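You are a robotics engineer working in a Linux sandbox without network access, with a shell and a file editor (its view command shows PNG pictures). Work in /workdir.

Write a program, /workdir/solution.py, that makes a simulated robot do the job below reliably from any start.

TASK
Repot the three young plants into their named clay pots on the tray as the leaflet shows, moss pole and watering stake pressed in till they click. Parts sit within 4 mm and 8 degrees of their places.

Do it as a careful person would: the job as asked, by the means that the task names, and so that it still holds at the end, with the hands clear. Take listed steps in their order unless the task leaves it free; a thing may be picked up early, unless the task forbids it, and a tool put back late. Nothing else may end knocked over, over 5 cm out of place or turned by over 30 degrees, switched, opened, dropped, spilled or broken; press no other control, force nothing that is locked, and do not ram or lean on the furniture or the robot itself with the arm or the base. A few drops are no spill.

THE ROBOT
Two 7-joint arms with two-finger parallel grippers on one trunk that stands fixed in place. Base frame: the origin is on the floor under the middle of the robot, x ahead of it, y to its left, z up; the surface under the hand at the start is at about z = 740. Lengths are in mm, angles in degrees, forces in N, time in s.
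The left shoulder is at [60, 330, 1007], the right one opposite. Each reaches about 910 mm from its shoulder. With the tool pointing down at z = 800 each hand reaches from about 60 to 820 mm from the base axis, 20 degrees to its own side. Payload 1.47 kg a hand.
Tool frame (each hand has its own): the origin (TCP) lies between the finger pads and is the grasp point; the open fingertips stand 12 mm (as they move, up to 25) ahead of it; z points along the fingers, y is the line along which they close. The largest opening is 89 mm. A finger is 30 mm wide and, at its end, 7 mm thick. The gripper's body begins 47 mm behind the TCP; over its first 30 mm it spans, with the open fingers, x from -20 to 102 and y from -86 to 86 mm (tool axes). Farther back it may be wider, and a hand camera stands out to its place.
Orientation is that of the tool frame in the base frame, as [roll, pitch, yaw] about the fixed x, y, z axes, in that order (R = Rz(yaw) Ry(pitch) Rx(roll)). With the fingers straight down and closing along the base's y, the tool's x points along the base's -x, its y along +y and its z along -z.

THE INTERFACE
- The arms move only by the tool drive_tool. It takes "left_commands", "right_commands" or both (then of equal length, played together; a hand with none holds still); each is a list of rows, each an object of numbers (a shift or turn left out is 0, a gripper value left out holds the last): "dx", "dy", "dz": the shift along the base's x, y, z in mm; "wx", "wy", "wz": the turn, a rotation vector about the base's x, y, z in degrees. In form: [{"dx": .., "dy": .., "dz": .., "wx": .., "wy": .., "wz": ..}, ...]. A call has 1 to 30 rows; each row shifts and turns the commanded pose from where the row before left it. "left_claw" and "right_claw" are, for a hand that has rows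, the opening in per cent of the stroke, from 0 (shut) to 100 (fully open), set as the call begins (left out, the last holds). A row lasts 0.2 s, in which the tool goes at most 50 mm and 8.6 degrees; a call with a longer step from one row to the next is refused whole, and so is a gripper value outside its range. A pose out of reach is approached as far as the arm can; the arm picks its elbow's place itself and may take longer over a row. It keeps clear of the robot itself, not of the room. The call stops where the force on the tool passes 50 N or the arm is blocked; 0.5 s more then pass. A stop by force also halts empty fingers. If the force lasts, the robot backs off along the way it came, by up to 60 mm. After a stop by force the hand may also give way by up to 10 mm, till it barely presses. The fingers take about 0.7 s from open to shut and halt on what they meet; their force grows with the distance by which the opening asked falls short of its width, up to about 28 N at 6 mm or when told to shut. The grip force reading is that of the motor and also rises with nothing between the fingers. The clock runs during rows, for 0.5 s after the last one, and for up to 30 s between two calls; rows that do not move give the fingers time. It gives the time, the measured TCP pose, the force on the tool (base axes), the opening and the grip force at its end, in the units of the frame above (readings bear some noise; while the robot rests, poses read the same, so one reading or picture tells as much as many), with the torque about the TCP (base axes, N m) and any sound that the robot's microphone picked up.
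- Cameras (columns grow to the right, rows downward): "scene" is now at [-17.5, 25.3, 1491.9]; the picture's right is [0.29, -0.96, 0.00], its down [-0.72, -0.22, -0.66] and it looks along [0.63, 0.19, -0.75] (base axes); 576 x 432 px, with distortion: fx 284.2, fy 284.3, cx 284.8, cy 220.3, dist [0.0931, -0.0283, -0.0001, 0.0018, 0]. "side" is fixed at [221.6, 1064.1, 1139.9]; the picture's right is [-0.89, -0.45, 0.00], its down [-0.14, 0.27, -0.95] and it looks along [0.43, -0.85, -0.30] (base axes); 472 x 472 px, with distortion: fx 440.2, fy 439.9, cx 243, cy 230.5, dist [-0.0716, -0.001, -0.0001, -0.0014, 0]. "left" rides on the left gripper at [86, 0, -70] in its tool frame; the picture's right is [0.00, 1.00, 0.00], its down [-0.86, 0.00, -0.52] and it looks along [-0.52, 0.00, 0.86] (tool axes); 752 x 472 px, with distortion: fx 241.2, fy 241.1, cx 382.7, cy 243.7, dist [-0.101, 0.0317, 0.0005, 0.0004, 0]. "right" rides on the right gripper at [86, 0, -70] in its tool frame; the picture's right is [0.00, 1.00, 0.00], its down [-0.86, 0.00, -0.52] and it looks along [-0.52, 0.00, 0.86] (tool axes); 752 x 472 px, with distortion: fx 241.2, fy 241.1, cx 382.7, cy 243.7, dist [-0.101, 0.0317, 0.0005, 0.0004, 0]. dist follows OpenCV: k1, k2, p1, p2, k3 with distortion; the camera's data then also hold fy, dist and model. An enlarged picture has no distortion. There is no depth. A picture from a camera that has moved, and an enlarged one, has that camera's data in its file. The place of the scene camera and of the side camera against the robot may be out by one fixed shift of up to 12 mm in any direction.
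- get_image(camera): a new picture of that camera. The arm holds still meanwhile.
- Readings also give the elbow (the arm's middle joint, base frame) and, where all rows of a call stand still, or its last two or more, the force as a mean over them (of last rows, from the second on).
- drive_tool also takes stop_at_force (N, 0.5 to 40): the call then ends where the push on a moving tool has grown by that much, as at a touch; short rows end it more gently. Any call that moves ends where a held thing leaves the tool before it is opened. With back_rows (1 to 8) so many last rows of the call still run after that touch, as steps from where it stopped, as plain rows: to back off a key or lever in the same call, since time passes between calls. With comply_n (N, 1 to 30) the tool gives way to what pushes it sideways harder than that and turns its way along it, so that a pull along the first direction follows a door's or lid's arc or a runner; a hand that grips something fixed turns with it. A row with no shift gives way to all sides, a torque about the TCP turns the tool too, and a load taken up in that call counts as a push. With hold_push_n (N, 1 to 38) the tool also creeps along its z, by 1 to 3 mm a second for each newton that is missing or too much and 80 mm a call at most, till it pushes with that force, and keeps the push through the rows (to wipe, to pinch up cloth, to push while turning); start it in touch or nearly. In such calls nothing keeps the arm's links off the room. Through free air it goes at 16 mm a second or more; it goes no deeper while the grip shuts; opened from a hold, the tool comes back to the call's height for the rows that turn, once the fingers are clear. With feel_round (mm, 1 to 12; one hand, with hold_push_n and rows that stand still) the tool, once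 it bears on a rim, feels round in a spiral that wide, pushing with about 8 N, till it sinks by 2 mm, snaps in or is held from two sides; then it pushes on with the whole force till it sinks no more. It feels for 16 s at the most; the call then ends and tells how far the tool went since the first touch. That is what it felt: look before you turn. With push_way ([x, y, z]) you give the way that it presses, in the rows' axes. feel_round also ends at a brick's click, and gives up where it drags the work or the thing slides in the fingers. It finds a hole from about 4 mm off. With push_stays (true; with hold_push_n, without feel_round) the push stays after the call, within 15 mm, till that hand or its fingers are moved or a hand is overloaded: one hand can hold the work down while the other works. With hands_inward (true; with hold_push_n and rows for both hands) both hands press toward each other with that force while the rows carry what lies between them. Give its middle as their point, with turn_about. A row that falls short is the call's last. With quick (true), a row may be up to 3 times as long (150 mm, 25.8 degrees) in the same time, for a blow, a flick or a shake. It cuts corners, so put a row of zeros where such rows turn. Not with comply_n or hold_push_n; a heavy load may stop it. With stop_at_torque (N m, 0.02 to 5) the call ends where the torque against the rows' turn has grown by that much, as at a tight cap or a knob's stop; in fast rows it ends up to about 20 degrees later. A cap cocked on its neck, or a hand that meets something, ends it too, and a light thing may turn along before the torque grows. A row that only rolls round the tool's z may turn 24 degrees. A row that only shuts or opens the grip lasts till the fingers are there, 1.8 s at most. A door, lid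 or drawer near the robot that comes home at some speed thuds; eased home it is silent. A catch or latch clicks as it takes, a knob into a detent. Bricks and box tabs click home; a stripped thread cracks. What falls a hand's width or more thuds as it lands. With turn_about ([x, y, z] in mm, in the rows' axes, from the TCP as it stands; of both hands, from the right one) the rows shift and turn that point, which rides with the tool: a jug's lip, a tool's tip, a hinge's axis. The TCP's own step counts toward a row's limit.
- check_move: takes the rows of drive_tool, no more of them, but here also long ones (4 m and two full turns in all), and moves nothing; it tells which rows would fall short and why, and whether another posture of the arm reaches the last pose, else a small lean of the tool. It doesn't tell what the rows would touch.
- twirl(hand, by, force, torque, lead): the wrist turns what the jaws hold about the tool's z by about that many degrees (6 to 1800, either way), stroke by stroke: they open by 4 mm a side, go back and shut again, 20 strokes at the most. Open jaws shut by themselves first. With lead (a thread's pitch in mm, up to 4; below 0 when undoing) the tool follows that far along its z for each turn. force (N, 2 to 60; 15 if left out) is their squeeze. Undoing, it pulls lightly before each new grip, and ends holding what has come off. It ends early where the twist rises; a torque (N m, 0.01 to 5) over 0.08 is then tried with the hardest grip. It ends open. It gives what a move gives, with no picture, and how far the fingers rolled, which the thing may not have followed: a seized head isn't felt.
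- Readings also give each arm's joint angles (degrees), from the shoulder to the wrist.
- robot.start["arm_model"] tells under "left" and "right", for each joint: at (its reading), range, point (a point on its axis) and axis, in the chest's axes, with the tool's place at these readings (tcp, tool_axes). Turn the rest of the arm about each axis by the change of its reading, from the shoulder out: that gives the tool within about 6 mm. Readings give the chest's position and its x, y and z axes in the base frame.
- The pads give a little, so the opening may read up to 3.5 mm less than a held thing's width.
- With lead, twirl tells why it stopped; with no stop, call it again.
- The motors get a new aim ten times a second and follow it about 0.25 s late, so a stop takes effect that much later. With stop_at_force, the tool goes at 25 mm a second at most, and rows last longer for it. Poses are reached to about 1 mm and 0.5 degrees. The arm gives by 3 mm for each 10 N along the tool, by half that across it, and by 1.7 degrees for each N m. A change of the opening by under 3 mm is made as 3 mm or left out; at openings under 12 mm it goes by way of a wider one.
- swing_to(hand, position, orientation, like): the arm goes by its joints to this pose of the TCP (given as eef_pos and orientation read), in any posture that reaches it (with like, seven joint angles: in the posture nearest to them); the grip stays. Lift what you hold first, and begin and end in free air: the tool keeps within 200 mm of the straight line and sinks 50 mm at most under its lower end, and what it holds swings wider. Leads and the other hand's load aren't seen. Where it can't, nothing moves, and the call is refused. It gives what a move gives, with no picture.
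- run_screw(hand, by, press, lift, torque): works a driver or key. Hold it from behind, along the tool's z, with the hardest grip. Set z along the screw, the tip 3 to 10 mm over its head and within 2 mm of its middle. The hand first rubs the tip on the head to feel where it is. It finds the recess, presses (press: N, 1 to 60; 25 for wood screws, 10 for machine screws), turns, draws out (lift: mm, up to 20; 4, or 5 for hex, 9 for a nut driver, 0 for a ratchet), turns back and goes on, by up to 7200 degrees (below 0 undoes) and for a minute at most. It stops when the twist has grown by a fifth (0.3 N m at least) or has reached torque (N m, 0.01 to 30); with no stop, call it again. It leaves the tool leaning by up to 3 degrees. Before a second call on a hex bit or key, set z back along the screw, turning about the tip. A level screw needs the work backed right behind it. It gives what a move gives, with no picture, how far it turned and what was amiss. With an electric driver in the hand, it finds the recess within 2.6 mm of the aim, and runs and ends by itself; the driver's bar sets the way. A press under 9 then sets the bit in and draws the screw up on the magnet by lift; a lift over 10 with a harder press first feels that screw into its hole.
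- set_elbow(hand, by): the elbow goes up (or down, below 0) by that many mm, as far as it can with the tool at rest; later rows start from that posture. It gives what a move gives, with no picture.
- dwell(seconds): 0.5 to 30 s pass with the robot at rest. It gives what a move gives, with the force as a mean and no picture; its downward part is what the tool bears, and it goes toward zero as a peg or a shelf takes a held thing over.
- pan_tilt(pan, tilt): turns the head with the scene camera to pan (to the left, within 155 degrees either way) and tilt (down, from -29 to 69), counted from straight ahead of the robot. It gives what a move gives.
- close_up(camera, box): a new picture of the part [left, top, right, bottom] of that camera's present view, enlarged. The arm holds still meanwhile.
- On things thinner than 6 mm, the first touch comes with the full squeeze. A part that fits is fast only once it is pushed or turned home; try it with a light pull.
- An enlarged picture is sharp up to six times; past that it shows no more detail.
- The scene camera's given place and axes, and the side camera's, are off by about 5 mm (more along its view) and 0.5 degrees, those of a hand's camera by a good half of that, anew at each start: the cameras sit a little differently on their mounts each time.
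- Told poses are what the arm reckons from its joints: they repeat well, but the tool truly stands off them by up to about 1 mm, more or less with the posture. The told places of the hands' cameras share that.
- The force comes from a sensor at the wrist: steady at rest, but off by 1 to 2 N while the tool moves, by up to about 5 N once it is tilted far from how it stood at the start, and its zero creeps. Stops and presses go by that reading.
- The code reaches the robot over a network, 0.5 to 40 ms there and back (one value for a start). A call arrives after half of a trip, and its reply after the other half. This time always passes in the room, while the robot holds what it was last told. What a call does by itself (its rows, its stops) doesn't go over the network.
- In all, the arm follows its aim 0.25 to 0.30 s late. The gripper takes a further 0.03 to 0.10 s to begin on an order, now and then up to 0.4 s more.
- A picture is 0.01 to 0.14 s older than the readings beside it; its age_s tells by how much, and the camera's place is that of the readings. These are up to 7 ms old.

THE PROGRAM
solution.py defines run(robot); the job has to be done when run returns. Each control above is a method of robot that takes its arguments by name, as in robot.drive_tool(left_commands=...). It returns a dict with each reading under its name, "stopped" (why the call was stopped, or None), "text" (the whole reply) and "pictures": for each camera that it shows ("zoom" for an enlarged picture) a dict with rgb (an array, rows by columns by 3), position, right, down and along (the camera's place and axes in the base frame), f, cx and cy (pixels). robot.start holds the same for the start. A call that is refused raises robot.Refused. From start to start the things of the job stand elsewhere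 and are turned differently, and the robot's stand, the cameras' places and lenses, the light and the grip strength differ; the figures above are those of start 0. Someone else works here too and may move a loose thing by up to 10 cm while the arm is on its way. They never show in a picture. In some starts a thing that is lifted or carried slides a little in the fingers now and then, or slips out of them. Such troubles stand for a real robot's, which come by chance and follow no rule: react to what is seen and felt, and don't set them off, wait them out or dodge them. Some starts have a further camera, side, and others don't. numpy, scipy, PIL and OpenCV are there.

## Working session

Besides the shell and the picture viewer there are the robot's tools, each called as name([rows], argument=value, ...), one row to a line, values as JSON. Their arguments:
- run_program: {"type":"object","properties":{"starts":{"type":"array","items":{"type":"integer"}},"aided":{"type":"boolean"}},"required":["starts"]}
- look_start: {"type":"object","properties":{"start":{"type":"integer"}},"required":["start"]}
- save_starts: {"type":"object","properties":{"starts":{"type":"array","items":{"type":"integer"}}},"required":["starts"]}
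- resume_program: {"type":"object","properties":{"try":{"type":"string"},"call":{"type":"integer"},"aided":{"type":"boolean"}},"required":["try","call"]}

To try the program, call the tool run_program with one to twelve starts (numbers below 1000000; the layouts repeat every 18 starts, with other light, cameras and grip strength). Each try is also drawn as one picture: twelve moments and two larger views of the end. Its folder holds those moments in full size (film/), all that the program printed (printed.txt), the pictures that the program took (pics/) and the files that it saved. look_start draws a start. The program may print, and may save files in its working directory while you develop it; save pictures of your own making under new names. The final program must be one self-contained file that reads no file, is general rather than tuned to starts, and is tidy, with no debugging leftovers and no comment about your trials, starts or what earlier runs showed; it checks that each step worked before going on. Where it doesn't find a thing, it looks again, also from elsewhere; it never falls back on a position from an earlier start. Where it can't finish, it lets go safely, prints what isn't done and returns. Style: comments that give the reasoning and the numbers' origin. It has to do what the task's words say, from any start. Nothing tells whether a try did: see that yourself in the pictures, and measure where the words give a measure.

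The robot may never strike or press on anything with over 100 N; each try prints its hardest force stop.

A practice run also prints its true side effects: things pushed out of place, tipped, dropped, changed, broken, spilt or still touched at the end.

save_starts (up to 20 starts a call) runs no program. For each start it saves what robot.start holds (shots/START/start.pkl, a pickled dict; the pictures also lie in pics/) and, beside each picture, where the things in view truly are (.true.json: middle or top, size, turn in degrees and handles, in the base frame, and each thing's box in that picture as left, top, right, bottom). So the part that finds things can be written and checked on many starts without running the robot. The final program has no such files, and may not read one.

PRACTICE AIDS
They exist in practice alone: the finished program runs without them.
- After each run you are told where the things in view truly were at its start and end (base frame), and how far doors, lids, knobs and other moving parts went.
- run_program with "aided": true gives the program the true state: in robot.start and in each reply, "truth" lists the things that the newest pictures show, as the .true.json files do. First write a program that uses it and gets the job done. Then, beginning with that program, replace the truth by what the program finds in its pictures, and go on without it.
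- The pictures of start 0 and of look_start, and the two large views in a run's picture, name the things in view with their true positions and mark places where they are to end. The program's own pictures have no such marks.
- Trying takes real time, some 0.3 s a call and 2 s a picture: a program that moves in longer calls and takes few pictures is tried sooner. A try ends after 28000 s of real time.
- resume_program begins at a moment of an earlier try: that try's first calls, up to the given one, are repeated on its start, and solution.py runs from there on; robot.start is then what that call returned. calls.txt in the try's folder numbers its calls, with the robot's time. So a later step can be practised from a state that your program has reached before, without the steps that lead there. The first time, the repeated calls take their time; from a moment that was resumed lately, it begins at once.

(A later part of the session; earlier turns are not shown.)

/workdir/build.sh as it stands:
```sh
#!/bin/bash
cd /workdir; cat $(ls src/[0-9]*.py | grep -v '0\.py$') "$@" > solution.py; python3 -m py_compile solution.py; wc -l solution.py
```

resume_program(try="055_start133", call=400, aided=true)

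```text
start 133: the program ran to its end; ended at 775 s after 14 calls; force stops 0; side effects: none; picture: runs/056_start133/film.png
truly, at the start (base frame, mm): windowsill tray middle [729.0, 95.0, 750.0], turned -91.0 degrees; terracotta windowsill pot middle [722.0, 425.0, 790.0], turned 166.0 degrees; drain disc middle [593.0, 136.0, 755.0], turned -7.0 degrees; young monstera middle [831.0, -211.0, 861.0], turned 13.0 degrees; cream windowsill pot middle [599.0, 571.0, 790.0], turned 5.0 degrees; drain disc middle [599.0, 456.0, 755.0], turned -111.0 degrees; young money tree middle [720.0, -239.0, 856.0], turned 13.0 degrees; slate windowsill pot middle [493.0, 253.0, 790.0], turned 94.0 degrees; drain disc middle [552.0, 41.0, 755.0], turned -136.0 degrees; young elephant ear middle [608.0, -264.0, 872.0], turned 13.0 degrees; moss pole middle [542.0, -58.0, 857.0], turned -86.0 degrees; watering stake middle [482.0, -63.0, 808.0], turned -86.0 degrees; cane block middle [512.0, -60.0, 759.0], turned -86.0 degrees; cedar slat middle [525.0, -515.0, 750.0], turned -88.0 degrees
truly, at the end (base frame, mm): windowsill tray middle [729.0, 95.0, 750.0], turned -91.0 degrees; terracotta windowsill pot middle [733.0, 230.0, 794.0], turned 88.0 degrees; drain disc middle [728.0, 94.0, 764.0], turned -1.0 degrees; young monstera middle [724.0, 231.0, 869.0], turned -91.0 degrees; cream windowsill pot middle [729.0, 94.0, 794.0], turned -93.0 degrees; young money tree middle [720.0, 95.0, 865.0], turned -91.0 degrees; slate windowsill pot middle [727.0, -41.0, 794.0], turned 89.0 degrees; drain disc middle [727.0, -41.0, 764.0], turned -149.0 degrees; young elephant ear middle [731.0, -50.0, 881.0], turned 24.0 degrees; moss pole middle [755.0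, 230.0, 908.0], turned -59.0 degrees; watering stake middle [719.0, -21.0, 859.0], turned -69.0 degrees
a [('terrac', [733.0, 230.0, 794.0], 0), ('drain ', [728.0, 94.0, 764.0], 0), ('drain ', [734.0, 228.0, 764.0], 0), ('drain ', [727.0, -41.0, 764.0], 0)]
b [('terrac', [733.0, 230.0, 794.0], 0), ('drain ', [728.0, 94.0, 764.0], 0), ('drain ', [734.0, 228.0, 764.0], 0), ('drain ', [727.0, -41.0, 764.0], 0)]
b [('terrac', [733.0, 230.0, 794.0], 0), ('drain ', [728.0, 94.0, 764.0], 0), ('drain ', [734.0, 228.0, 764.0], 0), ('drain ', [727.0, -41.0, 764.0], 0)]
b [('terrac', [733.0, 230.0, 794.0], 0), ('drain ', [728.0, 94.0, 764.0], 0), ('drain ', [734.0, 228.0, 764.0], 0), ('drain ', [727.0, -41.0, 764.0], 0)]
b [('terrac', [733.0, 230.0, 794.0], 0), ('drain ', [728.0, 94.0, 764.0], 0), ('drain ', [734.0, 228.0, 764.0], 0), ('drain ', [727.0, -41.0, 764.0], 0)]
b [('terrac', [733.0, 230.0, 794.0], 0), ('drain ', [728.0, 94.0, 764.0], 0), ('drain ', [734.0, 228.0, 764.0], 0), ('drain ', [727.0, -41.0, 764.0], 0)]
b [('terrac', [733.0, 230.0, 794.0], 0), ('drain ', [728.0, 94.0, 764.0], 0), ('drain ', [734.0, 228.0, 764.0], 0), ('drain ', [727.0, -41.0, 764.0], 0)]
```

```bash
cd /workdir && ./build.sh && md5sum solution.py final_candidate.py
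```

```text
2288 solution.py
17179fd7230f60031fe34f01f9926f92  solution.py
17179fd7230f60031fe34f01f9926f92  final_candidate.py
```

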